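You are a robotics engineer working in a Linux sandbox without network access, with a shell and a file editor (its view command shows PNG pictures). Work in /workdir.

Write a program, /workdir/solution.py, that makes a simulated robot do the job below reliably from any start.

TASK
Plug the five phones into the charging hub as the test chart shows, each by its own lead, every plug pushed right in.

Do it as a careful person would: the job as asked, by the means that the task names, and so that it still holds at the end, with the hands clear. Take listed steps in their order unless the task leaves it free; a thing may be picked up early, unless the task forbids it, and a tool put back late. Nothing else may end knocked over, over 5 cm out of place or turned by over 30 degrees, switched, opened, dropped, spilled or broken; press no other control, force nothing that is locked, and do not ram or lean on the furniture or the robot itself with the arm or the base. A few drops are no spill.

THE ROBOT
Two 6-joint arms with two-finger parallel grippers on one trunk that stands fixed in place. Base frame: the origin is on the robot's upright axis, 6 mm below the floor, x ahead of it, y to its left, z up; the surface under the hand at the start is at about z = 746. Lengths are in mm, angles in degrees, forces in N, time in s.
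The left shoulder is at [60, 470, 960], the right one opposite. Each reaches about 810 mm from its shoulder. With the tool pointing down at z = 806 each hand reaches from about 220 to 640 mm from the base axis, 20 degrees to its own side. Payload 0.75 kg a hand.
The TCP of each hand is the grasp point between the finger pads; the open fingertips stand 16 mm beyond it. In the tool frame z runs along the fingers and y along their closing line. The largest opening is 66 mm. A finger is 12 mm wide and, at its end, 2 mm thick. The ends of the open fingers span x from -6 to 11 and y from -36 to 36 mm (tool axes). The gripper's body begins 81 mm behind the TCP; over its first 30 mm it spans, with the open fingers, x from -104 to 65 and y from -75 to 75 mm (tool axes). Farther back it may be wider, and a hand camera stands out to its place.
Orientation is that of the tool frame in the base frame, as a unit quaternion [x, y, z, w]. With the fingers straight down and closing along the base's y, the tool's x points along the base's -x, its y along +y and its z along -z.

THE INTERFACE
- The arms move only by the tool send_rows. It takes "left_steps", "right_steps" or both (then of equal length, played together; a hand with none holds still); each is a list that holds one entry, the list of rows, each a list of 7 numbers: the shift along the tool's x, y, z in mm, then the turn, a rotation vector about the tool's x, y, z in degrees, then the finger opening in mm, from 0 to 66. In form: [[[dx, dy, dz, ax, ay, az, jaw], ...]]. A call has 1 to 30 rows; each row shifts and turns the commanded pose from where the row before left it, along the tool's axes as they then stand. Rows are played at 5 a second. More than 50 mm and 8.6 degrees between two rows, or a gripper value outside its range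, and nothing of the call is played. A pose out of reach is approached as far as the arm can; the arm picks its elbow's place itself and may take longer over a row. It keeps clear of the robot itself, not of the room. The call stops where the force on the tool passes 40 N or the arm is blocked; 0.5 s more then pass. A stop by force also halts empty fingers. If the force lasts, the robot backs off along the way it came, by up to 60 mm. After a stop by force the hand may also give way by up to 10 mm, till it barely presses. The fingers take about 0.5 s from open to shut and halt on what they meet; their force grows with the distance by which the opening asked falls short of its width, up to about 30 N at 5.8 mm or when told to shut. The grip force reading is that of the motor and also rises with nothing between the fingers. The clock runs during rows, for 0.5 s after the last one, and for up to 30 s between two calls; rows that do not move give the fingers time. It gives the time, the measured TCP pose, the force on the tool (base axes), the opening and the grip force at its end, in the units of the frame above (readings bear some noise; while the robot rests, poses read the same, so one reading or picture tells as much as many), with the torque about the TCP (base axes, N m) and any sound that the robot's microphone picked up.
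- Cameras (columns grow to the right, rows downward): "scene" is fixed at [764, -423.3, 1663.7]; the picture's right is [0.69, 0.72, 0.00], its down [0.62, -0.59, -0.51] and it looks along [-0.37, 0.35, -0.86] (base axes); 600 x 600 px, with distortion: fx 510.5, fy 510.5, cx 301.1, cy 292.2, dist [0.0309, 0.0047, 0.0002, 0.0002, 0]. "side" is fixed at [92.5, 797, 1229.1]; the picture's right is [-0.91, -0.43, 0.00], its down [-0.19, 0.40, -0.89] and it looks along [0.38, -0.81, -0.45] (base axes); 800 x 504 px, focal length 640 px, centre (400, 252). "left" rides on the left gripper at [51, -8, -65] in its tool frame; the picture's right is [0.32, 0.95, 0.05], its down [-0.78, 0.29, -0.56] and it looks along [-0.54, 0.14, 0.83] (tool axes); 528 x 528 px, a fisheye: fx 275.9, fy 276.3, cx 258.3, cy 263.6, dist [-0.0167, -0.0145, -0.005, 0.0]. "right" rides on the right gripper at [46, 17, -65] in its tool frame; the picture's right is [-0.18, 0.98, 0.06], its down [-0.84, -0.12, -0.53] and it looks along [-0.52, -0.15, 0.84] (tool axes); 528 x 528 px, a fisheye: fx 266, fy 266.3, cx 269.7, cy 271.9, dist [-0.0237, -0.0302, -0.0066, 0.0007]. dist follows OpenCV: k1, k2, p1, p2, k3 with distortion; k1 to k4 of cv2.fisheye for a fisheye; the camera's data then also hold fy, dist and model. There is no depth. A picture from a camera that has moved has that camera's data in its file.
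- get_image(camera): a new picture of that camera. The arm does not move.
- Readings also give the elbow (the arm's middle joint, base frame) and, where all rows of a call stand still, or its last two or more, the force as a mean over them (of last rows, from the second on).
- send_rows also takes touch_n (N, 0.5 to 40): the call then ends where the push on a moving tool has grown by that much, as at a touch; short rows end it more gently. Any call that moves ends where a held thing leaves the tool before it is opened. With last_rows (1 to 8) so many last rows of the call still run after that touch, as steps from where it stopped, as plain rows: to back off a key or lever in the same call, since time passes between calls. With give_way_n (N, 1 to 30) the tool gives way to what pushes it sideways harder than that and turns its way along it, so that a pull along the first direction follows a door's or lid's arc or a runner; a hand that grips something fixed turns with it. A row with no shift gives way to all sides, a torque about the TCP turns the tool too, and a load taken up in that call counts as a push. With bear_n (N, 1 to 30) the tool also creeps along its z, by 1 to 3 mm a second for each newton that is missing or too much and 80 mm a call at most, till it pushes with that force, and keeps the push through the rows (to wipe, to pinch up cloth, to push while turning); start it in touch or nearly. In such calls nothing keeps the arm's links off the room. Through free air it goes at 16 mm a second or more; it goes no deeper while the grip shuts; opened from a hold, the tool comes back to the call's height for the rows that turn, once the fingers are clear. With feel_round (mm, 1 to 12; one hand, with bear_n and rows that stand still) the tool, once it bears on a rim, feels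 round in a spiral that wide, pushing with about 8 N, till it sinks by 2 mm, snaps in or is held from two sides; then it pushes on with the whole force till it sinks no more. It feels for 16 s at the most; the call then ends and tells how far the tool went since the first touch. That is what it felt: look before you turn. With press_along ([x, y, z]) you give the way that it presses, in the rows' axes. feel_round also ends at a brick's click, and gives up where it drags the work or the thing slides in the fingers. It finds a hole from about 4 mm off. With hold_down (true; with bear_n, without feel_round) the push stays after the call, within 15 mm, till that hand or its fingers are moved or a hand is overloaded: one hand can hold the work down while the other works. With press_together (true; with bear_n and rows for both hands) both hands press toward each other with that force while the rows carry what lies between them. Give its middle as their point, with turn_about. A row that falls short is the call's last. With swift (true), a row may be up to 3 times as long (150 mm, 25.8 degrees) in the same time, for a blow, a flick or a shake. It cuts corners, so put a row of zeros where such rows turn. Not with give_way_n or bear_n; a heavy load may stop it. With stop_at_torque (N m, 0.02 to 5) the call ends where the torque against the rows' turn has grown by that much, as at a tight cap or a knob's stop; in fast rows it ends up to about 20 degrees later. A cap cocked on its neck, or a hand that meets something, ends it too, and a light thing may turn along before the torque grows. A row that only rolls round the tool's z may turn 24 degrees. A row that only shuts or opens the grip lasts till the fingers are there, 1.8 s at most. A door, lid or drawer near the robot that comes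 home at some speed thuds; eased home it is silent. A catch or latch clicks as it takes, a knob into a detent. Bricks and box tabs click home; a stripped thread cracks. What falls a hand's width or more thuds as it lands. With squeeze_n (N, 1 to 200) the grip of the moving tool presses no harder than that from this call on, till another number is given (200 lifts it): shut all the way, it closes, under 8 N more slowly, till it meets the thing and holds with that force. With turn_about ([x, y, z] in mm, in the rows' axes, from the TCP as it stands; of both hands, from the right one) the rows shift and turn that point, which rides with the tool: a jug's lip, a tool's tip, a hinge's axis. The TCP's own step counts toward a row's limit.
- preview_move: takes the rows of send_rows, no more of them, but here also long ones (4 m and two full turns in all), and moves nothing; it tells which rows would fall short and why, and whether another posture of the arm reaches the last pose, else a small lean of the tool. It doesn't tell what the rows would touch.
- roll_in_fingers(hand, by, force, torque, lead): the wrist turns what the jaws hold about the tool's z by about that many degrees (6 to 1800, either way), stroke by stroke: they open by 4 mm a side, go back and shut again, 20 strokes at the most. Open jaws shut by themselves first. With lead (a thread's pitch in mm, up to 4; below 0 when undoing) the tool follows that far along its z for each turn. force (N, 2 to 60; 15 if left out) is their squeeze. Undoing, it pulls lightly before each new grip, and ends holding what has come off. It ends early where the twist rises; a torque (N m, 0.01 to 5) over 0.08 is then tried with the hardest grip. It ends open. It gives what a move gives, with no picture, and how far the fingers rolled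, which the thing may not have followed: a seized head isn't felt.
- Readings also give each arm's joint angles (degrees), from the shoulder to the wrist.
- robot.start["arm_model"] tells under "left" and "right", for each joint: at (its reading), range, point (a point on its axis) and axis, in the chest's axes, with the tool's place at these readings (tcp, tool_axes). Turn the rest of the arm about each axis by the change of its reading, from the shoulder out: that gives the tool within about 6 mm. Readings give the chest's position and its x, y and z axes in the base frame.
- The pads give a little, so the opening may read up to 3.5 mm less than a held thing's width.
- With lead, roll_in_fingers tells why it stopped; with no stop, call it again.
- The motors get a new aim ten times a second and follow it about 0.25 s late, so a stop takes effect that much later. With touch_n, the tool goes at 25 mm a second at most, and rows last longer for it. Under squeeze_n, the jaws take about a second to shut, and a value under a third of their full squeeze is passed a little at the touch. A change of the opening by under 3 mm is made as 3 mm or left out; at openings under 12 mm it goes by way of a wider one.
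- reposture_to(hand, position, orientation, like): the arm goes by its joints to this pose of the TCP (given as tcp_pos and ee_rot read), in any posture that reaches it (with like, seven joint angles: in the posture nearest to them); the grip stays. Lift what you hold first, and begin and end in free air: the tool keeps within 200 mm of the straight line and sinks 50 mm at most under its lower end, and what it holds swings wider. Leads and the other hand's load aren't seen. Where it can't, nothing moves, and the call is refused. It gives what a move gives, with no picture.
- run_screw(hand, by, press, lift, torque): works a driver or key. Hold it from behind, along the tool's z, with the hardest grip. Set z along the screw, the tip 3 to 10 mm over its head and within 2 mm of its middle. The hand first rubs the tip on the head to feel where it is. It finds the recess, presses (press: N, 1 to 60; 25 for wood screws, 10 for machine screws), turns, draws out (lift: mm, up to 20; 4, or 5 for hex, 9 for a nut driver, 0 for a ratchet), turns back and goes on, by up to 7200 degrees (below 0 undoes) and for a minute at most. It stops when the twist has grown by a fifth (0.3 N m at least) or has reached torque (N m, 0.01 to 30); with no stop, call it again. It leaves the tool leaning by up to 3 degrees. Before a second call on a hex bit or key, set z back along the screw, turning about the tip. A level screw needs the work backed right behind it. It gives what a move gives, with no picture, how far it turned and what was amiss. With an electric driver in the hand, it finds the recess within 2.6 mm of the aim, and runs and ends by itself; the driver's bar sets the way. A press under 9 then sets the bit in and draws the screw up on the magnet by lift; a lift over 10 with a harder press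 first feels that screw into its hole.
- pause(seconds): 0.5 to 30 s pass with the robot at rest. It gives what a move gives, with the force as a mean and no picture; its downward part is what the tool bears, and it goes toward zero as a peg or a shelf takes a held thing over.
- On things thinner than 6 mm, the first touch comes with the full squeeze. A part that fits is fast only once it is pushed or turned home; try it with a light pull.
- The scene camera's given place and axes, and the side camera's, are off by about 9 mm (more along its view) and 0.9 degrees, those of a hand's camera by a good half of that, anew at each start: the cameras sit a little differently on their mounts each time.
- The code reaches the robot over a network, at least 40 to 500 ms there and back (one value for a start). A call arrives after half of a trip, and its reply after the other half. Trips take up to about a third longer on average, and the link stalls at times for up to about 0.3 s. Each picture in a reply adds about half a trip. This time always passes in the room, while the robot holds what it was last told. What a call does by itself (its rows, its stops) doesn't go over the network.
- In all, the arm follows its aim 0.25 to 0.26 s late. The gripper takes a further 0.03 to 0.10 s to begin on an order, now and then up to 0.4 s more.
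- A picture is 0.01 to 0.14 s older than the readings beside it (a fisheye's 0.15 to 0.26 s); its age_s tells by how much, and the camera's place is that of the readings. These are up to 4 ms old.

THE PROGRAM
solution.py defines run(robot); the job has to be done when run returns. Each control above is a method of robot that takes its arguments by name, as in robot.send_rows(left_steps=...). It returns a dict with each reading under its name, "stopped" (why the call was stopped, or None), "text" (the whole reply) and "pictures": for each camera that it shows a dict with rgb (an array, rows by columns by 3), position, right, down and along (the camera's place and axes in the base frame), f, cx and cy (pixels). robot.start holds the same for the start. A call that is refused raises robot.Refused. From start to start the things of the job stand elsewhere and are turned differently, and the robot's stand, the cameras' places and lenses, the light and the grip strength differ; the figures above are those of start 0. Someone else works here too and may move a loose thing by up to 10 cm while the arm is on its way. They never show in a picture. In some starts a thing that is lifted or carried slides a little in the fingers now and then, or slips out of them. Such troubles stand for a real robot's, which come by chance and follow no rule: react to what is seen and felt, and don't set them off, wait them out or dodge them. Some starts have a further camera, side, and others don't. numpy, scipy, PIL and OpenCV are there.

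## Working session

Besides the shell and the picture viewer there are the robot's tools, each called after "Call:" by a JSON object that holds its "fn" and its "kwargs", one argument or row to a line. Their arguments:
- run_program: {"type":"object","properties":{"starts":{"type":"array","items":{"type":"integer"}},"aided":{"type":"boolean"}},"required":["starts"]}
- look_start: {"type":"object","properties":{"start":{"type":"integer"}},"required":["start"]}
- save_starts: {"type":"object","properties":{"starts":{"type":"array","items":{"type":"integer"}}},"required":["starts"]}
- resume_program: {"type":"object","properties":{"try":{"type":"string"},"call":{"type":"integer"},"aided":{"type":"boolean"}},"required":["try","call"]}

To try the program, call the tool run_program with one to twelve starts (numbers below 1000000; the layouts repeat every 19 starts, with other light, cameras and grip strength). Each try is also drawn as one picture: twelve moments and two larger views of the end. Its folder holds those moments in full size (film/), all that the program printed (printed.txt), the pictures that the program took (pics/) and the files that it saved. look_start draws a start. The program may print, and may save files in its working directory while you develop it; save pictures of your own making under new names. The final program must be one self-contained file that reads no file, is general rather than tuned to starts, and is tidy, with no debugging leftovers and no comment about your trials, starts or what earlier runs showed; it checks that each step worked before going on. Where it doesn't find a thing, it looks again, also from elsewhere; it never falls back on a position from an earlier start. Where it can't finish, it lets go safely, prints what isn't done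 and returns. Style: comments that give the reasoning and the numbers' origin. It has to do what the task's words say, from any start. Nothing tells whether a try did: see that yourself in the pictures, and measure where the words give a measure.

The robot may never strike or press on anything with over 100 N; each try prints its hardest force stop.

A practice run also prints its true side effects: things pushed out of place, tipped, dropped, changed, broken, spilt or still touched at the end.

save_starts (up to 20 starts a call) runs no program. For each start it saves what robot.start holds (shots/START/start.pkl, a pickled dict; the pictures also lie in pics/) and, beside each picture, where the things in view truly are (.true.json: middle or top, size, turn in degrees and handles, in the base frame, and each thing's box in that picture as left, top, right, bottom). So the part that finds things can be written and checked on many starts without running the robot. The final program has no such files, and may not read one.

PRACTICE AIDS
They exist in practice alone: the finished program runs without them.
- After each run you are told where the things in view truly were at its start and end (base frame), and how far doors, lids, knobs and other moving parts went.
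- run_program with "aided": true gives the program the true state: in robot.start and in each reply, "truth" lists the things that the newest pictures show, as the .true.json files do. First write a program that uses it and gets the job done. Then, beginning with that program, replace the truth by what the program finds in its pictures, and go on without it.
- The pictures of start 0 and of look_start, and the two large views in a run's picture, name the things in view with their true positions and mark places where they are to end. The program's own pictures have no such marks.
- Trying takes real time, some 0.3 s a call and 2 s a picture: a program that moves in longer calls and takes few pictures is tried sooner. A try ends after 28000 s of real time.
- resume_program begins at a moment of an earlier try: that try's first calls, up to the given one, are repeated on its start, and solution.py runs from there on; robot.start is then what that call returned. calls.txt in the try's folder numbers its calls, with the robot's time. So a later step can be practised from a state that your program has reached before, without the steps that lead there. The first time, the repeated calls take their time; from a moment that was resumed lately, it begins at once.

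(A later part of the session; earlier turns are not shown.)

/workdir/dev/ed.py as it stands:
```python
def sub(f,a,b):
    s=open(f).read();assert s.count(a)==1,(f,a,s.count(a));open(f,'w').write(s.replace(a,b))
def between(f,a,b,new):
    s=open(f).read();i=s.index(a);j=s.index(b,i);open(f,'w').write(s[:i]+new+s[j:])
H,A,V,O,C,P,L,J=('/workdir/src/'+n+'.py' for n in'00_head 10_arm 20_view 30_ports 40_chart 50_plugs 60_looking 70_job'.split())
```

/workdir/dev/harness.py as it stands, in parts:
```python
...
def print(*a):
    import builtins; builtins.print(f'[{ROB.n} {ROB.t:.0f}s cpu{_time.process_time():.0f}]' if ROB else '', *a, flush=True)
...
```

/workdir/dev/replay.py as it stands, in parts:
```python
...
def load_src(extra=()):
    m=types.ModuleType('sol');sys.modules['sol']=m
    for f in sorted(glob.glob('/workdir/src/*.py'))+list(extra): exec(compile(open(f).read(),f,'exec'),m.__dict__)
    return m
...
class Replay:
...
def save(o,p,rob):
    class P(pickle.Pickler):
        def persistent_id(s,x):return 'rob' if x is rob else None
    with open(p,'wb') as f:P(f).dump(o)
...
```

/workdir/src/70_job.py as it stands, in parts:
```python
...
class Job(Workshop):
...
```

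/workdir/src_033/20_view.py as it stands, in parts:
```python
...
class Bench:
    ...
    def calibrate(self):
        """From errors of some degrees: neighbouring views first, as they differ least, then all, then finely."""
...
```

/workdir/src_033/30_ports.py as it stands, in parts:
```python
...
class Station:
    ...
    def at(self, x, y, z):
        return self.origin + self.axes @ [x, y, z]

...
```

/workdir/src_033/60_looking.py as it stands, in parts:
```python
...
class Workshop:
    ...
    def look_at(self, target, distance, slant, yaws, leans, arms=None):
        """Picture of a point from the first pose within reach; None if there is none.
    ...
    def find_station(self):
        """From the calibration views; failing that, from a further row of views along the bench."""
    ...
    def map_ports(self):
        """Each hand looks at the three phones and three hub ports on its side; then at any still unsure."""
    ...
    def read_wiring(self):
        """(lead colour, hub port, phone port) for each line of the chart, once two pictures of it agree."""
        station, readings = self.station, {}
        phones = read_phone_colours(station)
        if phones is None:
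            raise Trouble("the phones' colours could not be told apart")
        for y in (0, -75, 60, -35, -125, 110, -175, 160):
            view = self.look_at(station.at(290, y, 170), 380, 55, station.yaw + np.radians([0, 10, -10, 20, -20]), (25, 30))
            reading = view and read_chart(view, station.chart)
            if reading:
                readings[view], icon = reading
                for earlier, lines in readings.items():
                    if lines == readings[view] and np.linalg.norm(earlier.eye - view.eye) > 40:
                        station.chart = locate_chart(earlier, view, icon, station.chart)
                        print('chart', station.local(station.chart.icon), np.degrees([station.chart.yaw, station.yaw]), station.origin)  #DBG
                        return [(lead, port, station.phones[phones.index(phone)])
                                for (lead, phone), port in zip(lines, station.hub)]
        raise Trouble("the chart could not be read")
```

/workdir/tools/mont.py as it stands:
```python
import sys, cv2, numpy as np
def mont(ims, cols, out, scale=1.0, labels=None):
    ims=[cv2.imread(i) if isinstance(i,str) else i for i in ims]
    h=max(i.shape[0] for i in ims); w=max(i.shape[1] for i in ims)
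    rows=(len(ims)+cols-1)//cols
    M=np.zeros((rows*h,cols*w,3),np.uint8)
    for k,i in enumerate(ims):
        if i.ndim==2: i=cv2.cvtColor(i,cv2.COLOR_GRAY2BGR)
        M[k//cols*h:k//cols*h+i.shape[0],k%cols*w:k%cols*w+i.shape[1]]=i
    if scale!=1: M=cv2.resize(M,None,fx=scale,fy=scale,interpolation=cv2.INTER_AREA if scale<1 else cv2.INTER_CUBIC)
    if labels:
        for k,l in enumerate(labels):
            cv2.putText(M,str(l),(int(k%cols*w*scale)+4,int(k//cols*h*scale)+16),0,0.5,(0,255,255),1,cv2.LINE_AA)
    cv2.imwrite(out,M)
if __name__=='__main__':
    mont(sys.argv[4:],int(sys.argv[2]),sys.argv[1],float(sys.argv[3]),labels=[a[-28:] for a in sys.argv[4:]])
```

```bash
cd /workdir && sed -n 360,700p src/70_job.py
```

```text
            p = behind - np.r_[tips.mean(0)[:2], tips[:, 2].min() + LYING - 1]
            options.append((min(self.ease(arm, end, R, 0) for end in (p, p + run)) - lean / 300, (arm, p, R)))
        for arm, p, R in ranked(options):
            plug.misses.append(plug.centre)
            self.travel(arm, p + 24 * UP, R, height=80, jaw=1)
            arm.move(p, R, step=4, free=False)
            print('   down', arm.p - p, arm.force, R[:, 2])  #DBG
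            arm.move(p + run, R, step=5, free=False)
            print('NOTE nudge', plug.name, plug.centre, run, arm.p - p, arm.force)  #DBG
            arm.move(p + run + 35 * UP, R, step=12)
            return True
        return False

    def haul(self, plug):
        """By its cable, draw a plug that cannot be seen or gripped toward the open bench beside the hub."""
        origin = self.on_bench(plug.whereabouts())
        shift = 150 * unit(self.station.at(0, np.copysign(340, self.station.local(origin)[1]), LYING) - origin)
        for wide in self.sweep(origin + shift):
            choice = self.hauling_grasp(plug, wide.strands(plug.hue, plug.shade), origin, shift)
            # Seen from right above, a cable that arches off the bench shows in its true place.
            view = choice and self.look_down(choice[0], 0.0, 165)
            choice = view and self.hauling_grasp(plug, self.plan(view, choice[0], 0).strands(plug.hue, plug.shade), origin, shift)
            if choice:
                break
        else:
            raise Trouble(f"the cable of {plug.name} cannot be got hold of")
        place, yaw, arm, p, R, goal = choice
        print('NOTE haul', plug.name, origin, place, round(np.degrees(yaw)), goal, arm.side)  #DBG
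        plug.misses.append(place)           # unless all goes well
        self.travel(arm, p + 24 * UP, R, height=80, jaw=1)
        try:
            # Gripped this lightly, the cable slides through the fingers before it pulls a plug out of a port.
            if self.shut_on(arm, p, R, heading(yaw), 15, 2.5, squeeze_n=2) and CABLE - 1 < arm.width < CABLE + 2:
                self.travel(arm, goal + 5 * UP, R, height=80, step=12)
                print('   hauled', arm.width)  #DBG
                plug.misses.pop()
                plug.centre, plug.begun = origin + 0.8 * (goal - p), True
                plug.dragged = plug.mate.dragged = True
        finally:
            arm.grip(15, squeeze_n=200)
            arm.move(arm.p + 35 * UP, R, step=12)

    def carry(self, plug, p, R, height):
        """Round the front of the rack and the hub, so that the trailing cable is not laid over them."""
        arm, station, mate = self.hold.arm, self.station, plug.mate
        hub, rack = station.boxes()[:2, 1]
        here, there = station.local(arm.p), station.local(p)
        posts = [(x, side * y) for side in (1, -1) for x, y in ((5, rack[1] + 30), (-70, hub[1] + 10))]
        by = [station.at(x, y, 0) for x, y in sorted(posts, key=lambda post: post[1] * np.sign(there[1] - here[1]))
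              if min(here[1], there[1]) < y < max(here[1], there[1])
              and x < here[0] + (there[0] - here[0]) * (y - here[1]) / (there[1] - here[1])]
        if not mate.seated and mate.centre is not None:
            behind = mate.centre - self.on_bench(p)
            mate.centre = self.on_bench(p) + behind * min(1.0, 400 / np.linalg.norm(behind))       # the cable's reach
            mate.dragged = True
        self.travel(arm, p, R, height, by, step=22)
        if arm.width < 4:
            raise Trouble(f"{plug.name} slipped out of the fingers")

    def let_go(self):
        arm, self.hold = self.hold.arm, None
        arm.relax()
        arm.grip(max(arm.width + 11, 18))
        arm.move(arm.p + 15 * UP - 25 * arm.R[:, 2], arm.R, step=12)

    def put_down(self, plug):
        """On bare wood. A plug held by its faces or edges is tilted well past its tipping point, so that it falls flat."""
        hold, arm = self.taken, self.hold.arm
        rolls = [0]
        if not -2.4 < arm.width - plug.shape.width < -0.1:
            plug.rolls += 1             # the cable's twist may roll it back; then two tilts the other way are due
            rolls = np.array([-48, -40, 48, 40, 0]) * (-1) ** (plug.rolls // 2)
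        for roll in rolls:
            places = list(itertools.islice(self.resting_places(plug, hold, roll), 40))
            if places:
                break
        else:
            raise Trouble(f"there is no place to lay {plug.name} down")
        self.carry(plug, places[0][2] + 60 * UP, places[0][3], 70)
        view = arm.look()
        rgb = blur(view.rgb.astype(np.float32), 0.7)
        maps = hue_maps(rgb, view.lens, wood=local_wood(rgb, view.lens, view.unblocked()))
        bare = np.where(view.unblocked(), maps["wood"] + 0.7 * maps[plug.hue], np.float32(0.8))
        bare = [view.sample(bare, plane_grid(centre, *heading(yaw).T[:2], 30, 24, 1.0)).mean() for centre, yaw, *_ in places]
        centre, yaw, p, R = places[np.argmax(np.array(bare) - 0.001 * np.arange(len(places)))]
        print('NOTE put down', plug.name, centre, round(np.degrees(yaw)), roll, round(float(max(bare)), 2))  #DBG
        self.carry(plug, p + 12 * UP, R, 0)
        arm.move(p, R, step=6, free=False)
        plug.centre, plug.yaw = centre, yaw
        self.let_go()

    def tip_in(self, port):
        arm = self.hold.arm
        return (arm.p + arm.R @ self.hold.tip - port.centre) @ port.axes

    def line_up(self, port, across):
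        """Bring the tip into the port's mouth. The joints stick, so a miss is mended by a fresh run-up."""
        hold, aim = self.hold, np.array(across, float)
        for allowed in (0.6, 0.7, 0.8, 1.0, np.inf):
            hold.arm.move(*hold.at_port(port, [-12, *aim]), step=5)
            hold.arm.move(*hold.at_port(port, [-1.3, *aim]), step=2.5)
            miss = self.tip_in(port)[1:] - across
            print('   lined', self.tip_in(port))  #DBG
            if np.abs(miss).max() < allowed:
                return
            aim -= 0.5 * miss

    def bear(self, port, tip, loads, lead):
        """With the tip at this place, exert loads given in the port's axes; gives where the tip has got to."""
        hold = self.hold
        hold.arm.press(*hold.at_port(port, tip), hold.tip, (loads.reshape(-1, 3) @ port.axes.T).reshape(-1, 6), lead)
        print('   push', round(loads[0, 0]), self.tip_in(port), hold.arm.force @ port.axes, hold.arm.width)  #DBG
        return self.tip_in(port)

    def push(self, port, across):
        """Push ever harder along the port's axis, till the plug has snapped in and goes no farther.

        The arm's friction leaves side forces of some newtons that cannot be felt but jam the nose; wiggling
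        takes them through zero.
        """
        arm, home = self.hold.arm, self.hold.shape.nose
        lead, snaps = arm.order - arm.q, arm.snaps
        mouth = [2.5, *across]
        tip = self.bear(port, mouth, 0 * WIGGLE[-2:], lead)
        depths = [tip[0]]
        for force in (3, 6, 9, 12, 15, 18, 21, 24, 27, 30):
            snapped = arm.snaps > snaps
            # Against the rim, the tip gives less than a millimetre from 3 to 12 N; a harder push would buckle there.
            on_rim = force > 12 and not snapped and depths[-1] - depths[1] < 0.14 * force
            if on_rim or tip[0] > home + 4 or np.linalg.norm(tip[1:] - across) > 4:
                break
            loads = force * WIGGLE[0 if force > 6 and not snapped else -2:]
            tip = self.bear(port, tip if tip[0] > 1.7 else mouth, loads, lead)
            depths.append(tip[0])
            if snapped and depths[-1] - depths[-2] < 0.5:
                break

    def withdraw(self, port):
        """Straight back out, pulling harder if the nose sticks."""
        arm = self.hold.arm
        arm.relax()
        for force in (4, 8, 12, 17, 23):
            if self.tip_in(port)[0] > 3 and arm.width > 4:
                self.bear(port, self.tip_in(port), -force * WIGGLE[-2:], arm.at_ease() - arm.q)
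        arm.move(*self.hold.at_port(port, [-STANDOFF[port.kind], *np.clip(self.tip_in(port)[1:], -3, 3)]), step=4)

    def seat(self, plug, across):
        """Push, and let go if the plug was heard to snap in; else draw back."""
        arm, snaps = self.hold.arm, self.hold.arm.snaps
        try:
            self.push(plug.port, across)
        finally:
            plug.port.filled = arm.snaps > snaps
        if plug.seated:
            arm.asides.append(np.clip(self.tip_in(plug.port)[1], -2, 2))
            self.let_go()
        else:
            print('NOTE missed', plug.name, across, self.tip_in(plug.port))  #DBG
            self.withdraw(plug.port)
        return plug.seated

    def insert(self, plug):
        port, arm = plug.port, self.hold.arm
        # When the arm sets off from rest, its soft first joint trails the others, and the tip by about 0.6 mm.
        aside = sum(arm.asides) / (len(arm.asides) + 0.4) + 0.6 * arm.sign
        for across in np.add(RETRIES, [aside, 0]):
            measured, clarity = self.hold.measured(arm.look(), plug.hue)
            if clarity > CLEAR:
                self.hold = measured
            elif plug.failures < 2:
                raise Trouble(f"{plug.name} cannot be made out between the fingers")
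            slid = np.linalg.norm(self.hold.centre - self.taken.centre) > 6
            if slid or abs(arm.width + 1 - plug.shape.width) > 1.5 or self.room_at_port(self.hold, port) < 1.5:
                raise Trouble(f"{plug.name} has shifted in the fingers")
            self.line_up(port, across)
            if self.seat(plug, across):
                return
        port.doubtful = True
        raise Trouble(f"{plug.name} does not go into {port.name}")

    def push_again(self, plug, gap):
        """Grip a plug that stands partly out of its port, and push it home. The farther out, the more it droops."""
        port = plug.port
        plug.centre = plug.seated_centre() + port.axes @ [-gap, 0, LYING - plug.shape.height / 2 - 0.12 * gap ** 2]
        plug.yaw = port.yaw
        grasp = self.direct_grasp(plug)
        if not grasp:
            raise Trouble(f"{plug.name} cannot be gripped at {port.name}")
        self.travel(grasp[2].arm, grasp[0] + 24 * UP, grasp[1], height=110, jaw=1)
        self.take(plug, grasp, 7.0, 7.0)
        if gap > 3:
            self.withdraw(port)
        if gap > 3 or not self.seat(plug, self.tip_in(port)[1:]):
            self.insert(plug)

    def connect(self, plug):
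        """Pick the plug up and push it in; if no hand can do both, first bring it where and how one can."""
        port, gap, plug.gap = plug.port, plug.gap, 0.0
        if gap:
            return self.push_again(plug, gap)
        if port.doubtful:
            port.doubtful = False
            self.remap_port(port, [])
        for _ in range(5):
            plan = self.find(plug)
            if not plan:
                self.haul(plug)
                raise Trouble(f"{plug.name} was not found")
            direct = self.direct_grasp(plug)
            grasp = direct or self.fetching_grasp(plug)
            misses, cramped = plug.misses_at(plug.centre), self.station.clearance(plug.centre[None]) < 30
            if not grasp or misses + cramped > 1:
                if not (cramped and misses < 3 and self.nudge(plug)):
                    self.haul(plug)
            elif self.pick(plug, grasp, plan) and direct:
                self.carry(plug, *self.hold.at_port(port, [-STANDOFF[port.kind], 0, 0]), ALOFT)
                return self.insert(plug)
            else:
                self.put_down(plug)
        raise Trouble(f"{plug.name} does not stay where it can be taken")

    def recover(self, plug):
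        """After a mishap: lay down what is still held, and lift the hands."""
        if self.hold:
            arm = self.hold.arm
            plug.centre = self.on_bench(arm.p + arm.R @ self.hold.centre)
            plug.yaw = np.arctan2(*(arm.R @ self.hold.axes)[1::-1, 0])
            plug.dragged = arm.width < 4
            try:
                if not (plug.seated or plug.dragged):
                    if np.linalg.norm(self.tip_in(plug.port)) < 12:
                        self.withdraw(plug.port)
                    self.put_down(plug)
            finally:
                if self.hold:
                    self.let_go()
        for arm in self.arms:
            if arm.p[2] < self.bench.z + 40:
                arm.move(arm.p + 35 * UP, arm.R, step=12)

    def check(self, plug):
        """Look whether a plug is still right in, for a cable that was caught since may have drawn it out."""
        port, gaps = plug.port, []
        for swing, lean in ((0, 0), (-35, 10), (35, 10), (0, 25)):
            yaws = port.yaw + np.radians(swing + np.array([0, 10, -10]))
            view = self.look_at(plug.seated_centre(), 125, 22, yaws, (lean, lean + 10, lean + 20))
            if view:
                home = Hold(None, plug.shape, (plug.seated_centre() - view.tcp) @ view.tool, view.tool.T @ port.axes)
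                seen, clarity = home.measured(view, plug.hue, in_port=True)
                # A picture fixes the sight line well and the distance poorly; the port's height settles that.
                line = view.tcp + view.tool @ seen.centre - view.eye
                middle = view.eye + line * (port.centre[2] - view.eye[2]) / line[2]
                print('gap', plug.name, (plug.seated_centre() - middle) @ port.axes)  #DBG
                if clarity > CLEAR:
                    gaps.append((plug.seated_centre() - middle) @ port.axes[:, 0])
                    if gaps[-1] < 1.0:          # as near to flush as a picture can tell
                        return
        if len(gaps) > 1:
            port.filled, plug.gap = False, np.median(gaps)
        else:
            view = self.view_port(port, 0)
            port.filled = not view or port.sight(view, [3, 3])[1] < PLAIN
            plug.centre, plug.dragged = self.on_bench(port.centre - 120 * port.axes[:, 0]), True
        plug.failures += not plug.seated
        print('NOTE check', plug.name, plug.seated, gaps)  #DBG

    # -------- the whole

    def prepare(self):
        self.calibrate()
        self.find_station()
        self.map_ports()
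        self.shapes = [Shape(self.station.hub[0]), Shape(self.station.phones[0])]
        for colour, *ports in self.read_wiring():
            wide, slim = (Plug(colour, shape, port) for shape, port in zip(self.shapes, ports))
            wide.mate, slim.mate = slim, wide
            self.plugs += [wide, slim]
        self.take_stock()

    def urgency(self, plug):
        """Lead by lead, as a half-plugged one arches over its neighbours, and from the middle outward."""
        if plug.centre is None:
            return -100 - 30 * plug.failures
        side, mate = np.sign(self.station.local(plug.centre)[1]), plug.mate
        wide, slim = (plug, mate) if plug.shape.kind == "wide" else (mate, plug)
        # Carried across its own other end, a plug twists the cable, which then rolls or rears up.
        across_mate = not mate.seated and mate.centre is not None and side * (
            (plug.centre - mate.centre) @ (heading(plug.yaw) + heading(mate.yaw))[:, 1]) > 0
        # A phone's cable would hang in the way to a hub port right below it.
        in_the_way = any(abs((port.centre - slim.port.centre) @ port.axes[:, 1]) < 20
                         for port in self.station.hub if not port.filled)
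        lead = 45 * (plug.begun or mate.begun) - side * self.station.local(wide.port.centre)[1] / 50 - 5 * in_the_way
        return lead - 15 * (across_mate and not plug.begun or in_the_way and plug is slim) - 30 * (plug.failures // 2)

    def open_ends(self):
        return [plug for plug in self.plugs if not plug.seated and plug.failures < 6]

    def work(self):
        while self.open_ends():
            plug = max(self.open_ends(), key=self.urgency)
            snapshot(self); print('=====', plug.name)  #DBG
            for step in (self.connect, self.recover, self.recover):
                try:
                    step(plug)
                    break
                except Trouble as trouble:
                    print(f"Trying again: {trouble}.")
            plug.failures += not plug.seated
            if not self.open_ends():
                snapshot(self); print('===== check')  #DBG
                for plug in sorted(self.plugs, key=lambda plug: plug.port.centre[1]):
                    if plug.seated:
                        self.check(plug)


def run(robot):
    job = Job(robot)
    try:
        job.prepare()
        job.work()
    except Trouble as trouble:
        print(f"Stopping: {trouble}.")
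    for arm in job.arms:
        try:
            job.park(arm)
        except Trouble as trouble:
            print(f"Not parked: {trouble}.")
    left = [plug.name for plug in job.plugs if not plug.seated]
    if left or not job.plugs:
        print("Not plugged in: " + (", ".join(left) or "any lead") + ".")
    else:
        print("All five phones are plugged in as the chart shows.")
```

```bash
cd /workdir && ls; ls -d runs/*033* 2>/dev/null | head -20; ls -d */033* | head; cat lg.sh sm.sh res.sh build.sh; cat dev/pics.py; cat dev/replay.py
```

```text
__pycache__
build.sh
dev
lg.sh
pics
res.sh
runs
shots
sm.sh
solution.py
src
src_022
src_026
src_029
src_033
start0
tools
v
runs/033_start44
runs/033_start45
runs/033_start46
runs/033_start47
runs/033_start48
runs/033_start49
runs/033_start50
runs/033_start51
runs/033_start52
runs/033_start53
runs/033_start54
runs/033_start57
runs/033_start44
runs/033_start45
runs/033_start46
runs/033_start47
runs/033_start48
runs/033_start49
runs/033_start50
runs/033_start51
runs/033_start52
runs/033_start53
#!/bin/bash
# lg.sh run from to [pattern]
awk -v a=$2 -v b=$3 '{n=substr($1,2)+0} n>=a && n<=b' /workdir/runs/$1/out.txt | grep -E "${4:-.}" | grep -v snapshot | sed -E 's/ [0-9]+s cpu[0-9]+//; s/ +/ /g; s/array//g; s/\[ /[/g; s/ \]/]/g' | cut -c1-${5:-170}
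#!/bin/bash
# summary of runs: sm.sh 019
for d in /workdir/runs/$1*; do echo "## $(basename $d) $(tail -1 $d/out.txt | cut -c1-110)"; grep -E "Trying|Stopping|REFUSED|Trace|NOTE" $d/out.txt | sed -E 's/ [0-9]+s cpu[0-9]+//; s/Trying again: //; s/NOTE //; s/the //g; s/ plug//; s/ +/ /g; s/\[ /[/; s/\. 7[0-9][0-9]\.[0-9 ]*\]/]/; s/arm was stopped \(stopped in row [0-9]+ \([a-z]+ hand\)/STOP/' | cut -c1-72 | head -${2:-12}; done
#!/bin/bash
# usage: res.sh run call [plugs to attempt]  -> builds a solution that resumes from that snapshot
cat > /workdir/dev/exp_res.py <<EOT
def run(robot):
    job = restore('/workdir/runs/$1/snap_$2.pkl')
    for arm in job.arms:
        arm.take_reading({**arm.reply, **robot.start, 'text': ''})
        if not hasattr(arm, 'asides'): arm.asides = []; arm.lags = [[] for _ in range(6)]; arm.lag_fit = arm.first_lag_fit(); arm.trim *= 0; arm.regain()
    for p in job.plugs: p.__dict__.setdefault('misses', []); p.port.__dict__.setdefault('filled', p.__dict__.get('seated')); p.__dict__.setdefault('begun', p.port.filled)
    class Done(BaseException): pass
    left = [${3:-99}]; connect = Job.connect
    def counted(self, plug):
        left[0] -= 1
        if left[0] < 0: raise Done
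        return connect(self, plug)
    Job.connect = counted
    try: job.work()
    except Done: pass
    print('left', [p.name for p in job.plugs if not p.seated])
EOT
/workdir/build.sh dev/exp_res.py
#!/bin/bash
# usage: build.sh [extra files...]  -> development build;  build.sh final -> final program
cd /workdir
if [ "$1" = final ]; then cat src/*.py | grep -v '#DBG' > solution.py; else cat src/*.py "$@" dev/harness.py > solution.py; fi
python3 -m py_compile solution.py
# usage: pics.py cols scale crop run n n n run n n ...
from replay import *
cols,sc,crop=int(sys.argv[1]),float(sys.argv[2]),int(sys.argv[3])
ims=[];lab=[]
for a in sys.argv[4:]:
    if 'start' in a:L=load_log(a);run=a;continue
    ns=[int(a)] if '-' not in a else [n for n in range(int(a.split('-')[0]),min(len(L),int(a.split('-')[1])+1)) if L[n][0]=='get_image']
    for n in ns:
        k,kw,o=L[n];p=unpack(o)['pictures'][kw['camera']];im=p['rgb'][:,:,::-1].copy()
        if kw['camera'] in('left','right'):
            im=cv2.rotate(im,cv2.ROTATE_180);im=im[264-crop:264+crop,264-crop:264+crop]
        ims.append(np.clip(255*(im/255.)**0.75,0,255).astype(np.uint8));lab.append(f'{run.replace("start","")}:{n}')
mont(ims,cols,'/workdir/v/a.png',sc,lab)
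import os
os.environ['OMP_NUM_THREADS']=os.environ['OPENBLAS_NUM_THREADS']='1'
import pickle,glob,sys,types,cv2,numpy as np
sys.path.insert(0,'/workdir/tools')
from mont import mont
np.set_printoptions(suppress=True,linewidth=200,precision=2)
def load_src(extra=()):
    m=types.ModuleType('sol');sys.modules['sol']=m
    for f in sorted(glob.glob('/workdir/src/*.py'))+list(extra): exec(compile(open(f).read(),f,'exec'),m.__dict__)
    return m
def load_log(run):
    L=[];f=open(f'/workdir/runs/{run}/log.pkl','rb')
    while True:
        try:L.append(pickle.load(f))
        except Exception:return L
def unpack(o):
    o=dict(o);o['pictures']={c:(dict(p,rgb=cv2.imdecode(p['png'],1)) if 'png' in p else p) for c,p in o['pictures'].items()};return o
class End(BaseException):pass
class Replay:
    class Refused(Exception):pass
    def __init__(s,run):s.L=load_log(run);s.start=s.L[0][2];s.n=0;s.truth={t['name']:t for t in s.start.get('truth') or []}
    def __getattr__(s,k):
        if k.startswith('__'):raise AttributeError(k)
        def call(**kw):
            s.n+=1
            if s.n>=len(s.L) or s.L[s.n][0]!=k:raise End(f'{s.n} {k}')
            if isinstance(s.L[s.n][2],str):raise s.Refused(s.L[s.n][2])
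            for t in s.L[s.n][2].get('truth') or []:s.truth[t['name']]=t
            return unpack(s.L[s.n][2])
        return call
def views_of(S,rob,arms,lo=0,hi=10**9):
    V=[]
    for n,(k,kw,o) in enumerate(rob.L[:hi+1]):
        if isinstance(o,str) or n==0:continue
        if 'left_tcp_pos' in o:last=o
        if k=='get_image' and kw['camera'] in('left','right') and n>=lo:
            a=arms[kw['camera']=='right'];a.take_reading(last);v=S.View(a,unpack(o)['pictures'][a.side]);v.n=n;v.truth=o.get('truth');V.append(v)
    return V
def save(o,p,rob):
    class P(pickle.Pickler):
        def persistent_id(s,x):return 'rob' if x is rob else None
    with open(p,'wb') as f:P(f).dump(o)
def restore(p,rob=None):
    class U(pickle.Unpickler):
        def persistent_load(s,i):return rob
    return U(open(p,'rb')).load()
def up(v):return cv2.rotate(v.rgb[:,:,::-1].copy(),cv2.ROTATE_180)
def world(S,run,k=-1):
    rob=Replay(run);f=sorted(glob.glob(f'/workdir/runs/{run}/snap_*.pkl'),key=lambda s:int(s.split('_')[-1][:-4]))[k]
    w=restore(f,rob);w.n=int(f.split('_')[-1][:-4])
    for a in w.arms:
        V=[v for v in w.bench.views if v.side==a.side];w.bench.learn_wood(V[:14]);w.bench.learn_white(V)
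    if not hasattr(w.station,'chart'):w.station.chart=S.Chart(w.station.at(340,0,178),w.station.yaw)
    for p in w.plugs:p.port.__dict__.setdefault('filled',p.__dict__.get('seated'))
    return w,rob
def gam(im):return np.clip(255*(np.clip(im,0,255)[:,:,::-1]/255.)**0.75,0,255).astype(np.uint8)
def overlay(S,hold,v,sc=3,half=65):
    eye,ax=v.chain.mount();runs,own=hold.shape.edges((eye-hold.centre)@hold.axes)
    px=v.lens.project((hold.centre+runs@hold.axes.T-eye)@ax);c=v.lens.project((hold.centre-eye)@ax).round().astype(int)
    im=cv2.resize(gam(v.rgb[c[1]-half:c[1]+half,c[0]-half:c[0]+half]),None,fx=sc,fy=sc,interpolation=cv2.INTER_CUBIC)
    e=(eye-hold.centre)@hold.axes;hid=S.hidden(runs,e,hold.shape.corners[0])&(own!=0)[:,None]
    for p in px[~hid]:cv2.circle(im,tuple((((p-c+half+.5)*sc-.5)*16).astype(int)),10,(0,255,0),-1,cv2.LINE_AA,4)
    return cv2.rotate(im,cv2.ROTATE_180)
```

```bash
cd /workdir/dev && python3 pics.py 4 0.7 264 033_start57 96-117 && cat ../runs/033_start57/out.txt | tail -5; cat harness.py
```

```text
[116 214s cpu14] Stopping: the chart could not be read.
[117 218s cpu14] Not plugged in: any lead.


# ---- development harness
import pickle as _pk, sys as _sys, time as _time, types as _types, traceback as _tb, os as _os
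np.set_printoptions(suppress=True, linewidth=200, precision=2)
_mod = _types.ModuleType('sol'); _sys.modules['sol'] = _mod
for _k, _v in list(globals().items()):
    if isinstance(_v, type) and _v.__module__ == __name__: _v.__module__ = 'sol'; setattr(_mod, _k, _v)
class _Rob:
    def __init__(s, r):
        s.r = r; s.start = r.start; s.Refused = r.Refused; s.f = open('log.pkl', 'wb'); _pk.dump(('start', {}, dict(r.start)), s.f); s.n = 0; s.t = 0; s.truth = {t['name']: t for t in r.start.get('truth') or []}
    def __getattr__(s, k):
        def call(**kw):
            s.n += 1
            try: o = getattr(s.r, k)(**kw)
            except s.Refused as e:
                print('REFUSED', k, e); _pk.dump((k, kw, str(e)), s.f); raise
            s.t = o.get('time_s', s.t)
            for t in o.get('truth') or []: s.truth[t['name']] = t
            ex = [l for l in o['text'].split('\n') if not l.startswith(('time_s', 'left_', 'right_', 'chest', 'left joints', 'right joints', 'head pan', 'taken', 'stops so far'))]
            if ex and k != 'preview_move': print('   ROBOT:', ex)
            o2 = dict(o); o2['pictures'] = {c: {a: b for a, b in p.items() if a != 'rgb'} for c, p in o['pictures'].items()}
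            for c, p in o['pictures'].items(): o2['pictures'][c]['png'] = cv2.imencode('.png', p['rgb'], [cv2.IMWRITE_PNG_COMPRESSION, 1])[1]
            _pk.dump((k, kw, o2), s.f); s.f.flush()
            return o
        return call
ROB = None
def print(*a):
    import builtins; builtins.print(f'[{ROB.n} {ROB.t:.0f}s cpu{_time.process_time():.0f}]' if ROB else '', *a, flush=True)
class _P(_pk.Pickler):
    def persistent_id(s, o): return 'rob' if o is ROB else None
class _U(_pk.Unpickler):
    def persistent_load(s, i): return ROB
def snapshot(o):
    with open(f'snap_{ROB.n}.pkl', 'wb') as f: _P(f).dump(o)
    print('snapshot', ROB.n)
def restore(p): return _U(open(p, 'rb')).load()
_run = run
def run(robot):
    global ROB
    _sys.stdout = open('out.txt', 'w', buffering=1); ROB = _Rob(robot)
    try: _run(ROB)
    except BaseException: print(_tb.format_exc()); _sys.stderr.write('CRASH ' + _tb.format_exc()[-300:])
_measured = Hold.measured
def _logged(self, view, *a, **k):
    out = _measured(self, view, *a, **k)
    with open('fits.pkl', 'ab') as f:
        _P(f).dump(dict(n=ROB.n, shape=self.shape, centre=self.centre, axes=self.axes, args=a, out=(out[0].centre, out[0].axes, out[1]), q=view.q, side=view.side, by=_sys._getframe(1).f_code.co_name))
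    return out
Hold.measured = _logged
```

View /workdir/v/a.png

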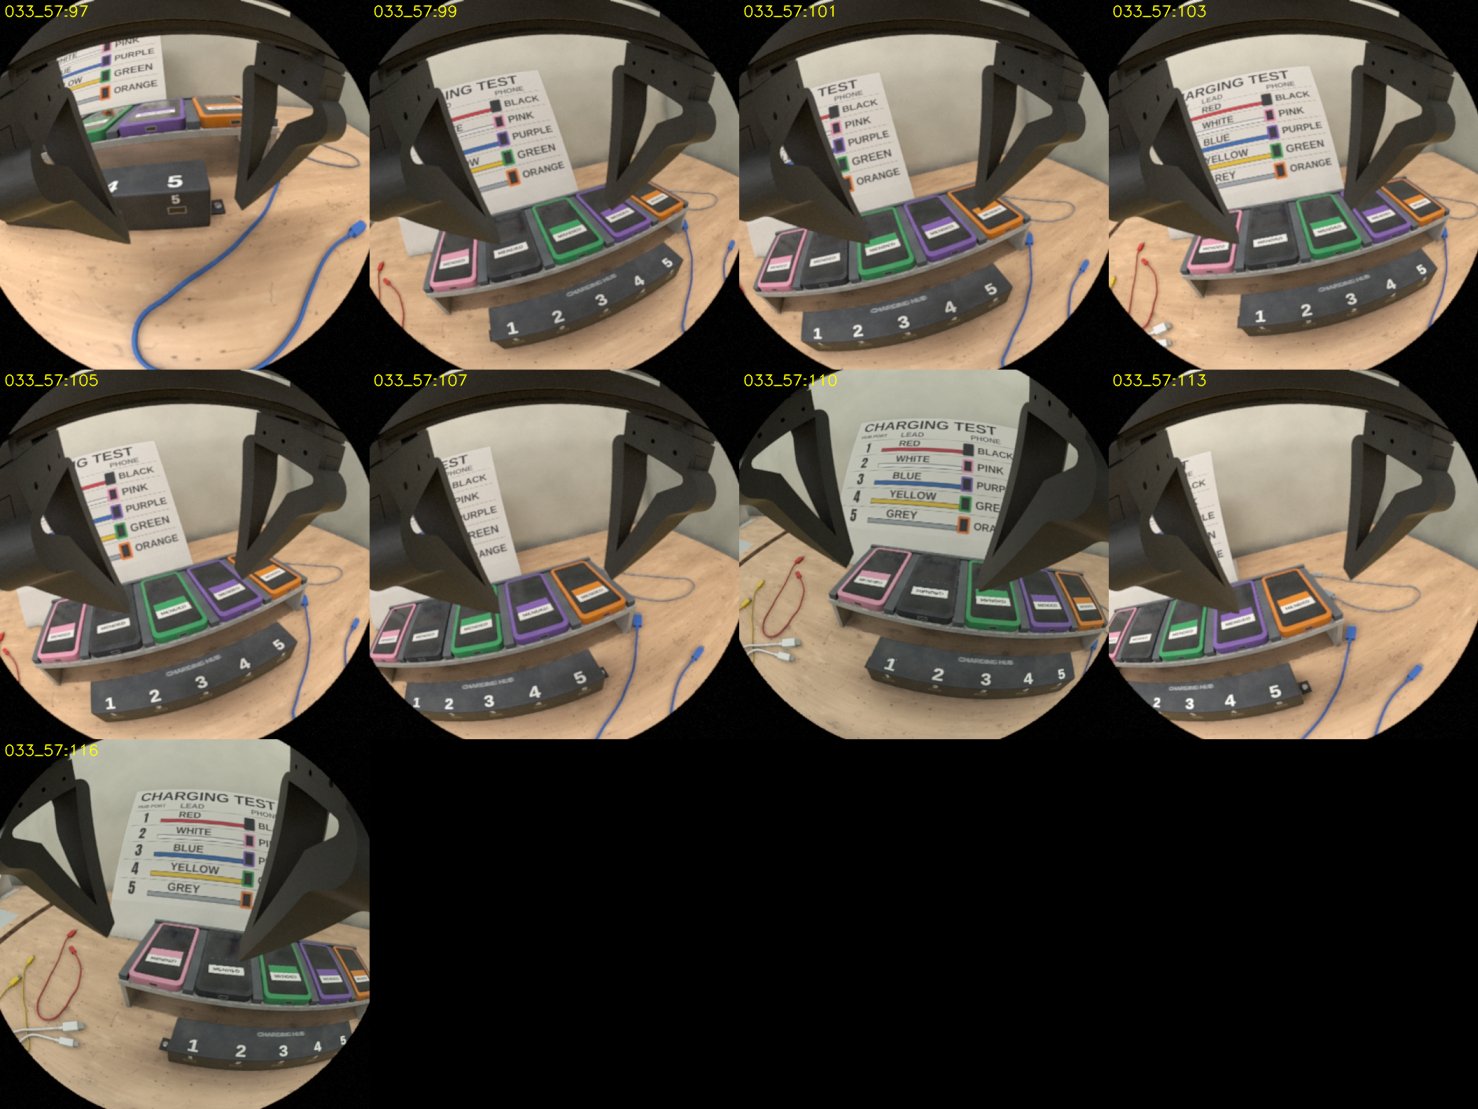

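```bash
cd /workdir/dev && cat > t50.py <<'EOT'
from replay import *
S=load_src()
rob=Replay('033_start57')
S.print=print
job=S.Job(rob)
job.calibrate();job.find_station();job.map_ports()
save(job,'/tmp/j57.pkl',rob)
rc=S.read_chart; r5=S.row_of_five; nc=S.name_colours
def r(view,chart):
    o=rc(view,chart);print(rob.n,o and o[0], view.eye);return o
def r5_(score,least,*a,**k):
    o=r5(score,least,*a,**k);print('  row',None if o is None else (o.tolist(),score[tuple(o.T)]));return o
def nc_(seen,pal):
    o=nc(seen,pal);print('  col',o,np.array(seen).round(2).tolist());return o
S.read_chart=r;S.row_of_five=r5_;S.name_colours=nc_
try: job.read_wiring()
except BaseException as e: print(repr(e))
EOT
python3 t50.py
```

```text
  col ['pink', 'black', 'green', 'purple', 'orange'] [[116.5, 72.5, 80.0], [18.5, 19.5, 19.5], [22.0, 64.0, 33.5], [52.5, 35.0, 69.5], [117.5, 54.0, 9.0]]
  row ([[95, 272], [139, 271], [184, 272], [228, 273], [271, 274]], array([0.61, 0.53, 0.61, 0.64, 0.62], dtype=float32))
  col ['red', 'white', 'blue', 'yellow', 'grey'] [[0.800000011920929, 0.25, 0.28999999165534973], [0.9599999785423279, 0.9900000095367432, 0.9900000095367432], [0.2199999988079071, 0.4099999964237213, 0.7900000214576721], [0.9700000286102295, 0.8100000023841858, 0.2199999988079071], [0.6000000238418579, 0.6399999856948853, 0.6899999976158142]]
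  col ['black', 'pink', 'purple', 'green', 'orange'] [[0.27000001072883606, 0.2800000011920929, 0.28999999165534973], [0.6000000238418579, 0.4300000071525574, 0.5199999809265137], [0.36000001430511475, 0.3100000023841858, 0.49000000953674316], [0.25999999046325684, 0.44999998807907104, 0.3199999928474426], [0.6299999952316284, 0.4099999964237213, 0.28999999165534973]]
99 [('red', 'black'), ('white', 'pink'), ('blue', 'purple'), ('yellow', 'green'), ('grey', 'orange')] [350.82  -3.05 983.28]
  row None
101 None [359.35 -78.5  978.51]
  row ([[95, 272], [139, 271], [184, 272], [228, 273], [271, 274]], array([0.6 , 0.53, 0.6 , 0.63, 0.63], dtype=float32))
  col ['red', 'white', 'blue', 'yellow', 'grey'] [[0.800000011920929, 0.25999999046325684, 0.30000001192092896], [0.9700000286102295, 0.9900000095367432, 0.9900000095367432], [0.23000000417232513, 0.41999998688697815, 0.7799999713897705], [0.9700000286102295, 0.800000011920929, 0.23000000417232513], [0.6000000238418579, 0.6499999761581421, 0.6899999976158142]]
  col ['black', 'pink', 'purple', 'green', 'orange'] [[0.2800000011920929, 0.2800000011920929, 0.30000001192092896], [0.6000000238418579, 0.4399999976158142, 0.5199999809265137], [0.36000001430511475, 0.3199999928474426, 0.5], [0.27000001072883606, 0.44999998807907104, 0.3199999928474426], [0.6200000047683716, 0.4099999964237213, 0.28999999165534973]]
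103 [('red', 'black'), ('white', 'pink'), ('blue', 'purple'), ('yellow', 'green'), ('grey', 'orange')] [345.5   -8.28 983.32]
  row None
105 None [356.09 -38.76 979.55]
  row None
107 None [ 364.92 -130.24  980.77]
  row ([[95, 272], [139, 271], [184, 272], [228, 272], [271, 273]], array([0.63, 0.54, 0.6 , 0.64, 0.63], dtype=float32))
  col ['red', 'white', 'blue', 'yellow', 'grey'] [[0.7400000095367432, 0.25, 0.30000001192092896], [0.9599999785423279, 0.9700000286102295, 0.9700000286102295], [0.2199999988079071, 0.4000000059604645, 0.7099999785423279], [0.9399999976158142, 0.7900000214576721, 0.2800000011920929], [0.5899999737739563, 0.6299999952316284, 0.6700000166893005]]
  col ['black', 'pink', 'purple', 'green', 'orange'] [[0.25, 0.27000001072883606, 0.27000001072883606], [0.5899999737739563, 0.4399999976158142, 0.5199999809265137], [0.3400000035762787, 0.3100000023841858, 0.46000000834465027], [0.25999999046325684, 0.4300000071525574, 0.3100000023841858], [0.6100000143051147, 0.4000000059604645, 0.30000001192092896]]
110 [('red', 'black'), ('white', 'pink'), ('blue', 'purple'), ('yellow', 'green'), ('grey', 'orange')] [351.29  -8.82 977.89]
  row None
113 None [ 369.37 -178.64  980.73]
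  row None
116 None [346.46  37.83 980.86]
Trouble('the chart could not be read')
```

```bash
cd /workdir/dev && python3 - <<'EOT'
from ed import *
sub(L,"""        for y in (0, -75, 60, -35, -125, 110, -175, 160):
            view = self.look_at(station.at(290, y, 170), 380, 55, station.yaw + np.radians([0, 10, -10, 20, -20]), (25, 30))
""","""        for swing, y in itertools.product((0, 12, -12, 24, -24), (0, -75, 60, -35, -125, 110, -175, 160)):
            view = self.look_at(station.at(290, y, 170), 380, 55, [station.yaw + np.radians(swing)], (25, 30))
""")
EOT
cd ..; grep -h "chart" runs/0{29,33}_*/out.txt | cut -c1-150; ./lg.sh 033_start48 0 340 . 200
```

```text
[103 194s cpu15] chart [354.28 -45.48 179.07] [-2.59 -5.5 ] [464.   -46.91 734.85]
[455 958s cpu88] All five phones are plugged in as the chart shows.
[105 183s cpu16] chart [ 327.15 -189.18  182.57] [-7.44 -6.04] [392.87 -72.14 749.22]
[488 1034s cpu84] All five phones are plugged in as the chart shows.
[105 175s cpu16] chart [325.33  16.3  176.27] [0.56 1.29] [409.12 -14.31 747.08]
[406 788s cpu77] All five phones are plugged in as the chart shows.
[109 189s cpu17] chart [340.22 -90.57 183.66] [-5.29 -6.4 ] [410.2  -34.35 737.54]
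[442 877s cpu83] All five phones are plugged in as the chart shows.
[107 224s cpu16] chart [334.41  50.31 175.08] [10.84  6.32] [436.01 -52.9  747.55]
[116 216s cpu17] chart [331.46  40.25 165.01] [-1.61 -4.26] [442.49 -35.76 738.2 ]
[453 914s cpu79] All five phones are plugged in as the chart shows.
[105 178s cpu16] chart [337.53 -87.33 176.77] [6.28 6.69] [430.7  -18.91 740.58]
[424 833s cpu75] All five phones are plugged in as the chart shows.
[103 178s cpu15] chart [315.64 -44.09 166.02] [1.64 2.59] [377.32 -28.95 744.61]
[440 889s cpu72] All five phones are plugged in as the chart shows.
[97 182s cpu15] chart [349.71 -73.84 185.35] [-2.53 -3.59] [447.36 -47.82 746.52]
[485 1083s cpu90] All five phones are plugged in as the chart shows.
[113 208s cpu16] chart [338.49 -60.98 179.4 ] [6.75 7.55] [477.25  35.1  731.31]
[447 907s cpu80] All five phones are plugged in as the chart shows.
[101 176s cpu14] chart [ 335.33 -103.42  175.08] [-3.71 -4.36] [446.71 -78.84 749.29]
[549 1099s cpu86] All five phones are plugged in as the chart shows.
[102 179s cpu14] chart [ 338.9  -102.07  181.11] [2.64 3.59] [435.89  74.92 733.94]
[431 875s cpu69] All five phones are plugged in as the chart shows.
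[99 193s cpu15] chart [339.82 -31.25 170.46] [-4.17 -6.66] [ 437.49 -168.51  744.69]
[508 1183s cpu90] All five phones are plugged in as the chart shows.
[107 205s cpu16] chart [ 344.48 -151.75  166.37] [1.62 0.55] [442.88 -45.56 738.17]
[431 951s cpu73] All five phones are plugged in as the chart shows.
[110 194s cpu15] chart [341.67 -38.02 171.33] [2.23 4.5 ] [469.04  46.63 738.77]
[117 221s cpu16] chart [324.87 -71.53 169.33] [1.61 2.01] [441.83  26.86 749.08]
[483 966s cpu74] All five phones are plugged in as the chart shows.
[107 199s cpu15] chart [353.72 -44.06 179.09] [-3.15 -5.63] [463.94 -47.   734.2 ]
[456 955s cpu77] All five phones are plugged in as the chart shows.
[104 198s cpu15] chart [337.41 -23.9  166.99] [-0.15  3.35] [389.39  71.06 747.45]
[495 1062s cpu76] All five phones are plugged in as the chart shows.
[109 202s cpu15] chart [341.54 -41.41 187.08] [ 1.44 -1.49] [413.67 -54.37 731.21]
[103 182s cpu14] chart [345.44 -90.83 185.79] [4.85 3.99] [425.3  -68.56 734.92]
[467 952s cpu77] All five phones are plugged in as the chart shows.
[107 180s cpu15] chart [ 330.44 -189.66  181.27] [-7.44 -6.11] [392.7  -72.47 748.81]
[442 874s cpu83] All five phones are plugged in as the chart shows.
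[116 214s cpu14] Stopping: the chart could not be read.
[110] chart [341.67 -38.02 171.33] [2.23 4.5] [469.04 46.63 738.77]
[110] stock the wide red plug [607.01 386.5 742.98] 0.91 1.02
[110] stock the slim red plug [668.72 339.72 742.98] 0.76 0.98
[110] stock the wide blue plug [470.05 -198.78 742.98] 0.91 0.93
[110] stock the slim blue plug [487.95 -237.26 742.98] 0.88 0.91
[110] stock the wide yellow plug [399.29 547.98 742.98] 0.83 0.84
[110] stock the slim yellow plug [372.44 448.69 742.98] 0.87 0.87
[110] stock the wide white plug [395.09 249.22 742.98] 0.81 0.98
[110] stock the slim white plug [423.96 200.16 742.98] 0.85 0.97
[110] stock the wide grey plug [553.23 -321.78 742.98] 0.88 0.98
[110] stock the slim grey plug [543.4 -363.1 742.98] 0.86 0.97
[110] ===== the wide blue plug
[113] spot True [(0.77, 0.88, 0.96, 487.0, -238.0, 25), (0.91, 0.69, 0.97, 471.0, -199.0, 25)]
[115] pick right gaps 6.0 6.0 hue [1. 1.] z [0.6 0. -0.8] q [38. 30. 116. 68. -8. -56.]
[117] above [-0.69 -0.13 11.09]
[119] shut [-0.1 1.68 -0.12] 15.5
[123] fit [4.26, 4.12, 4.07, 4.2] [-0.46 0.12 0.11] [-0.91 -2.86 -0.32]
[125] lined [-1.77 -0.8 -0.31]
[126] push 0 [0.62 0.54 0.36] [-4.62 -6.46 2.] 15.5
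[127] push 3 [0.97 0.73 0.37] [-8.94 -5.31 1.5] 15.5
[128] push 6 [1.03 0.28 0.52] [-11.51 -6.02 3.] 15.5
[129] push 9 [4.1 -0.66 0.54] [-11.46 -1.61 2.6] 15.5
[130] push 12 [4.55 -0.37 0.52] [-14.87 -2.84 0.9] 15.5
[131] push 15 [5.74 -0.59 0.57] [-18.33 -4.78 1.9] 15.5
[132] ROBOT: ['heard: snap']
[132] push 18 [9.51 -0.95 1.34] [-17.72 -2.12 0.3] 15.5
[133] push 21 [9.89 -1.04 1.4] [-23.7 -7.97 1.4] 15.5
[136] ===== the slim blue plug
[139] spot True [(0.74, 0.87, 1.07, 504.0, -239.0, -5)]
[141] spot True [(0.76, 0.88, 1.01, 504.0, -239.0, -5)]
[143] pick right gaps 6.0 6.0 hue [0.99 1.] z [0.52 0. -0.86] q [37. 34. 105. -51. 25. 88.]
[145] above [-0.29 -0.43 9.97]
[147] shut [0.85 0.14 -0.31] 11.2
[150] fit [-10.0, -10.0, -10.0, -10.0] [0. 0. 0.] [-0.01 -0. 0.]
[150] Trying again: the slim blue plug cannot be made out between the fingers.
[152] NOTE put down the slim blue plug [390. -60. 742.98] -25 0 0.97
[157] ===== the slim blue plug
[160] spot True [(0.61, 0.76, 1.06, 415.0, -37.0, -7)]
[162] spot True [(0.74, 0.87, 1.1, 415.0, -37.0, -7)]
[164] pick right gaps 6.0 6.0 hue [0.97 1.] z [0.52 0. -0.86] q [62. 48. 76. -39. 50. 95.]
[166] above [-0.31 0.1 10.88]
[168] shut [0.78 2.97 0.4] 12.6
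[171] NOTE put down the slim blue plug [390. -60. 742.98] 25 -40 1.0
[179] spot True [(0.61, 0.75, 1.05, 406.0, -43.0, 10)]
[181] pick right gaps 6.0 6.0 hue [0.97 1.] z [0.52 0. -0.86] q [61. 42. 88. -43. 36. 85.]
[183] above [-0.34 -0.2 10.26]
[185] shut [0.77 0.56 -0.27] 12.2
[188] fit [-10.0, -10.0, -10.06, -10.0] [0. 0. 0.] [-0.01 -0. 0.]
[188] Trying again: the slim blue plug cannot be made out between the fingers.
[190] NOTE put down the slim blue plug [390. -60. 742.98] -25 40 0.95
[195] ===== the slim blue plug
[198] spot True [(0.59, 0.75, 1.04, 384.0, -30.0, 13)]
[200] spot True [(0.68, 0.81, 1.24, 384.0, -30.0, 14)]
[202] pick right gaps 6.0 5.0 hue [0.98 1.] z [0.52 0. -0.86] q [63. 41. 89. -43. 35. 84.]
[204] above [0.24 -0.04 11.38]
[206] shut [1.02 -0.93 -0.05] 12.2
[209] fit [-10.0, -10.0, -10.07, -10.0] [0. 0. 0.] [-0.01 -0. 0.]
[211] lined [-2.14 -0.05 -0.54]
[213] lined [-2.54 -1.69 -0.39]
[214] push 0 [0.9 -1.68 -0.56] [-5.1 -4.91 0.6] 12.2
[215] push 3 [1.12 -1.23 -0.69] [-10.45 -6.6 1.5] 12.2
[216] push 6 [1.24 -1.26 -0.67] [-12.24 -3.85 1.7] 12.2
[217] push 9 [2.79 -0.45 -0.87] [-15.47 -5.4 1.4] 5.8
[218] push 12 [3.34 -1.78 -2.41] [-14.12 -0.99 2.4] 5.8
[219] push 15 [4.31 -0.48 -2.66] [-16.19 0.78 1.3] 5.8
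[220] push 18 [4.54 -0.64 -2.73] [-25.15 -3.43 0.3] 5.8
[221] push 21 [5.1 -0.94 -2.92] [-27.63 -3.13 1.5] 5.8
[222] push 24 [6.41 -0.83 -3.2] [-30.13 -8.05 1.8] 5.8
[223] push 27 [13.73 -1.64 -1.63] [-22.99 1.01 -1.] 5.8
[223] NOTE missed the slim blue plug [-1.35 0.] [13.73 -1.64 -1.63]
[225] push -4 [3.33 6.71 -1.94] [-3.78 -3.41 0.2] 5.8
[226] push -8 [-17.01 27.05 -3.67] [3.05 3.07 0.1] 5.8
[228] fit [-10.0, -10.0, -10.0, -10.0] [0. 0. 0.] [-0.01 -0. 0.]
[228] Trying again: the slim blue plug has shifted in the fingers.
[230] NOTE put down the slim blue plug [390. -60. 742.98] -25 40 0.97
[235] ===== the slim blue plug
[238] spot False []
[240] spot True [(0.64, 0.68, 0.91, 375.0, -35.0, 15)]
[242] pick right gaps 4.0 6.0 hue [0.89 1.] z [0.52 0. -0.86] q [63. 40. 93. -44. 33. 85.]
[244] above [0.26 0.73 10.84]
[246] shut [0.52 1.33 0.73] 5.8
[249] NOTE put down the slim blue plug [390. -60. 742.98] 25 -40 0.99
[257] spot True [(0.66, 0.74, 1.06, 403.0, -41.0, 9)]
[259] pick right gaps 6.0 6.0 hue [0.76 1.] z [0.52 0. -0.86] q [61. 42. 87. -43. 37. 86.]
[261] above [-0.79 -0.41 9.82]
[263] shut [1.82 1.3 0.18] 5.8
[266] NOTE put down the slim blue plug [390. -60. 742.98] 25 -40 1.0
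[274] spot True [(0.64, 0.69, 1.08, 395.0, -45.0, 12)]
[276] pick right gaps 6.0 6.0 hue [0.74 1.] z [0.52 0. -0.86] q [62. 40. 91. -44. 34. 86.]
[278] above [0.13 1.17 11.03]
[280] shut [0.19 3.16 0.09] 5.8
[283] NOTE put down the slim blue plug [360. -30. 742.98] 50 40 0.94
[291] spot True [(0.55, 0.58, 1.14, 356.0, -26.0, 37)]
[293] pick right gaps 6.0 3.0 hue [0.72 0.99] z [0.52 0. -0.86] q [62. 37. 99. -40. 19. 62.]
[295] above [0.1 -0.57 11.37]
[299] shut [3.37 -1.78 2.43] 5.8
[302] NOTE put down the slim blue plug [330. 30. 742.98] 50 40 1.0
[310] spot True [(0.64, 0.81, 1.13, 335.0, 34.0, 44)]
[313] pick right gaps 6.0 6.0 hue [0.76 1.] z [0.52 0. -0.86] q [66. 42. 88. -30. 22. 50.]
[315] above [0.29 -0.75 11.67]
[317] shut [-0.32 1.67 -0.19] 5.8
[320] NOTE put down the slim blue plug [390. -60. 742.98] 25 -40 0.98
[325] Trying again: the slim blue plug does not stay where it can be taken.
[325] ===== the slim yellow plug
[328] spot True [(0.88, 0.76, 0.96, 400.0, 547.0, -61), (0.77, 0.87, 0.95, 373.0, 448.0, -81)]
[330] pick left gaps 6.0 6.0 hue [1. 1.] z [0.52 0. -0.86] q [-16. 22. 131. 46. 46. -136.]
[332] above [-0.71 0.54 11.17]
[334] shut [0.17 0.25 0.54] 11.2
[338] fit [4.14, 4.04, 3.92, 4.05] [-2.03 0.01 1.06] [0.68 0.04 0.27]
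[340] lined [-1.67 -0.52 0.45]
```

```bash
cd /workdir/dev && python3 pics.py 4 1.0 190 033_start48 123 141 143 150 162 164 188 209
```

```text
(no output)
```

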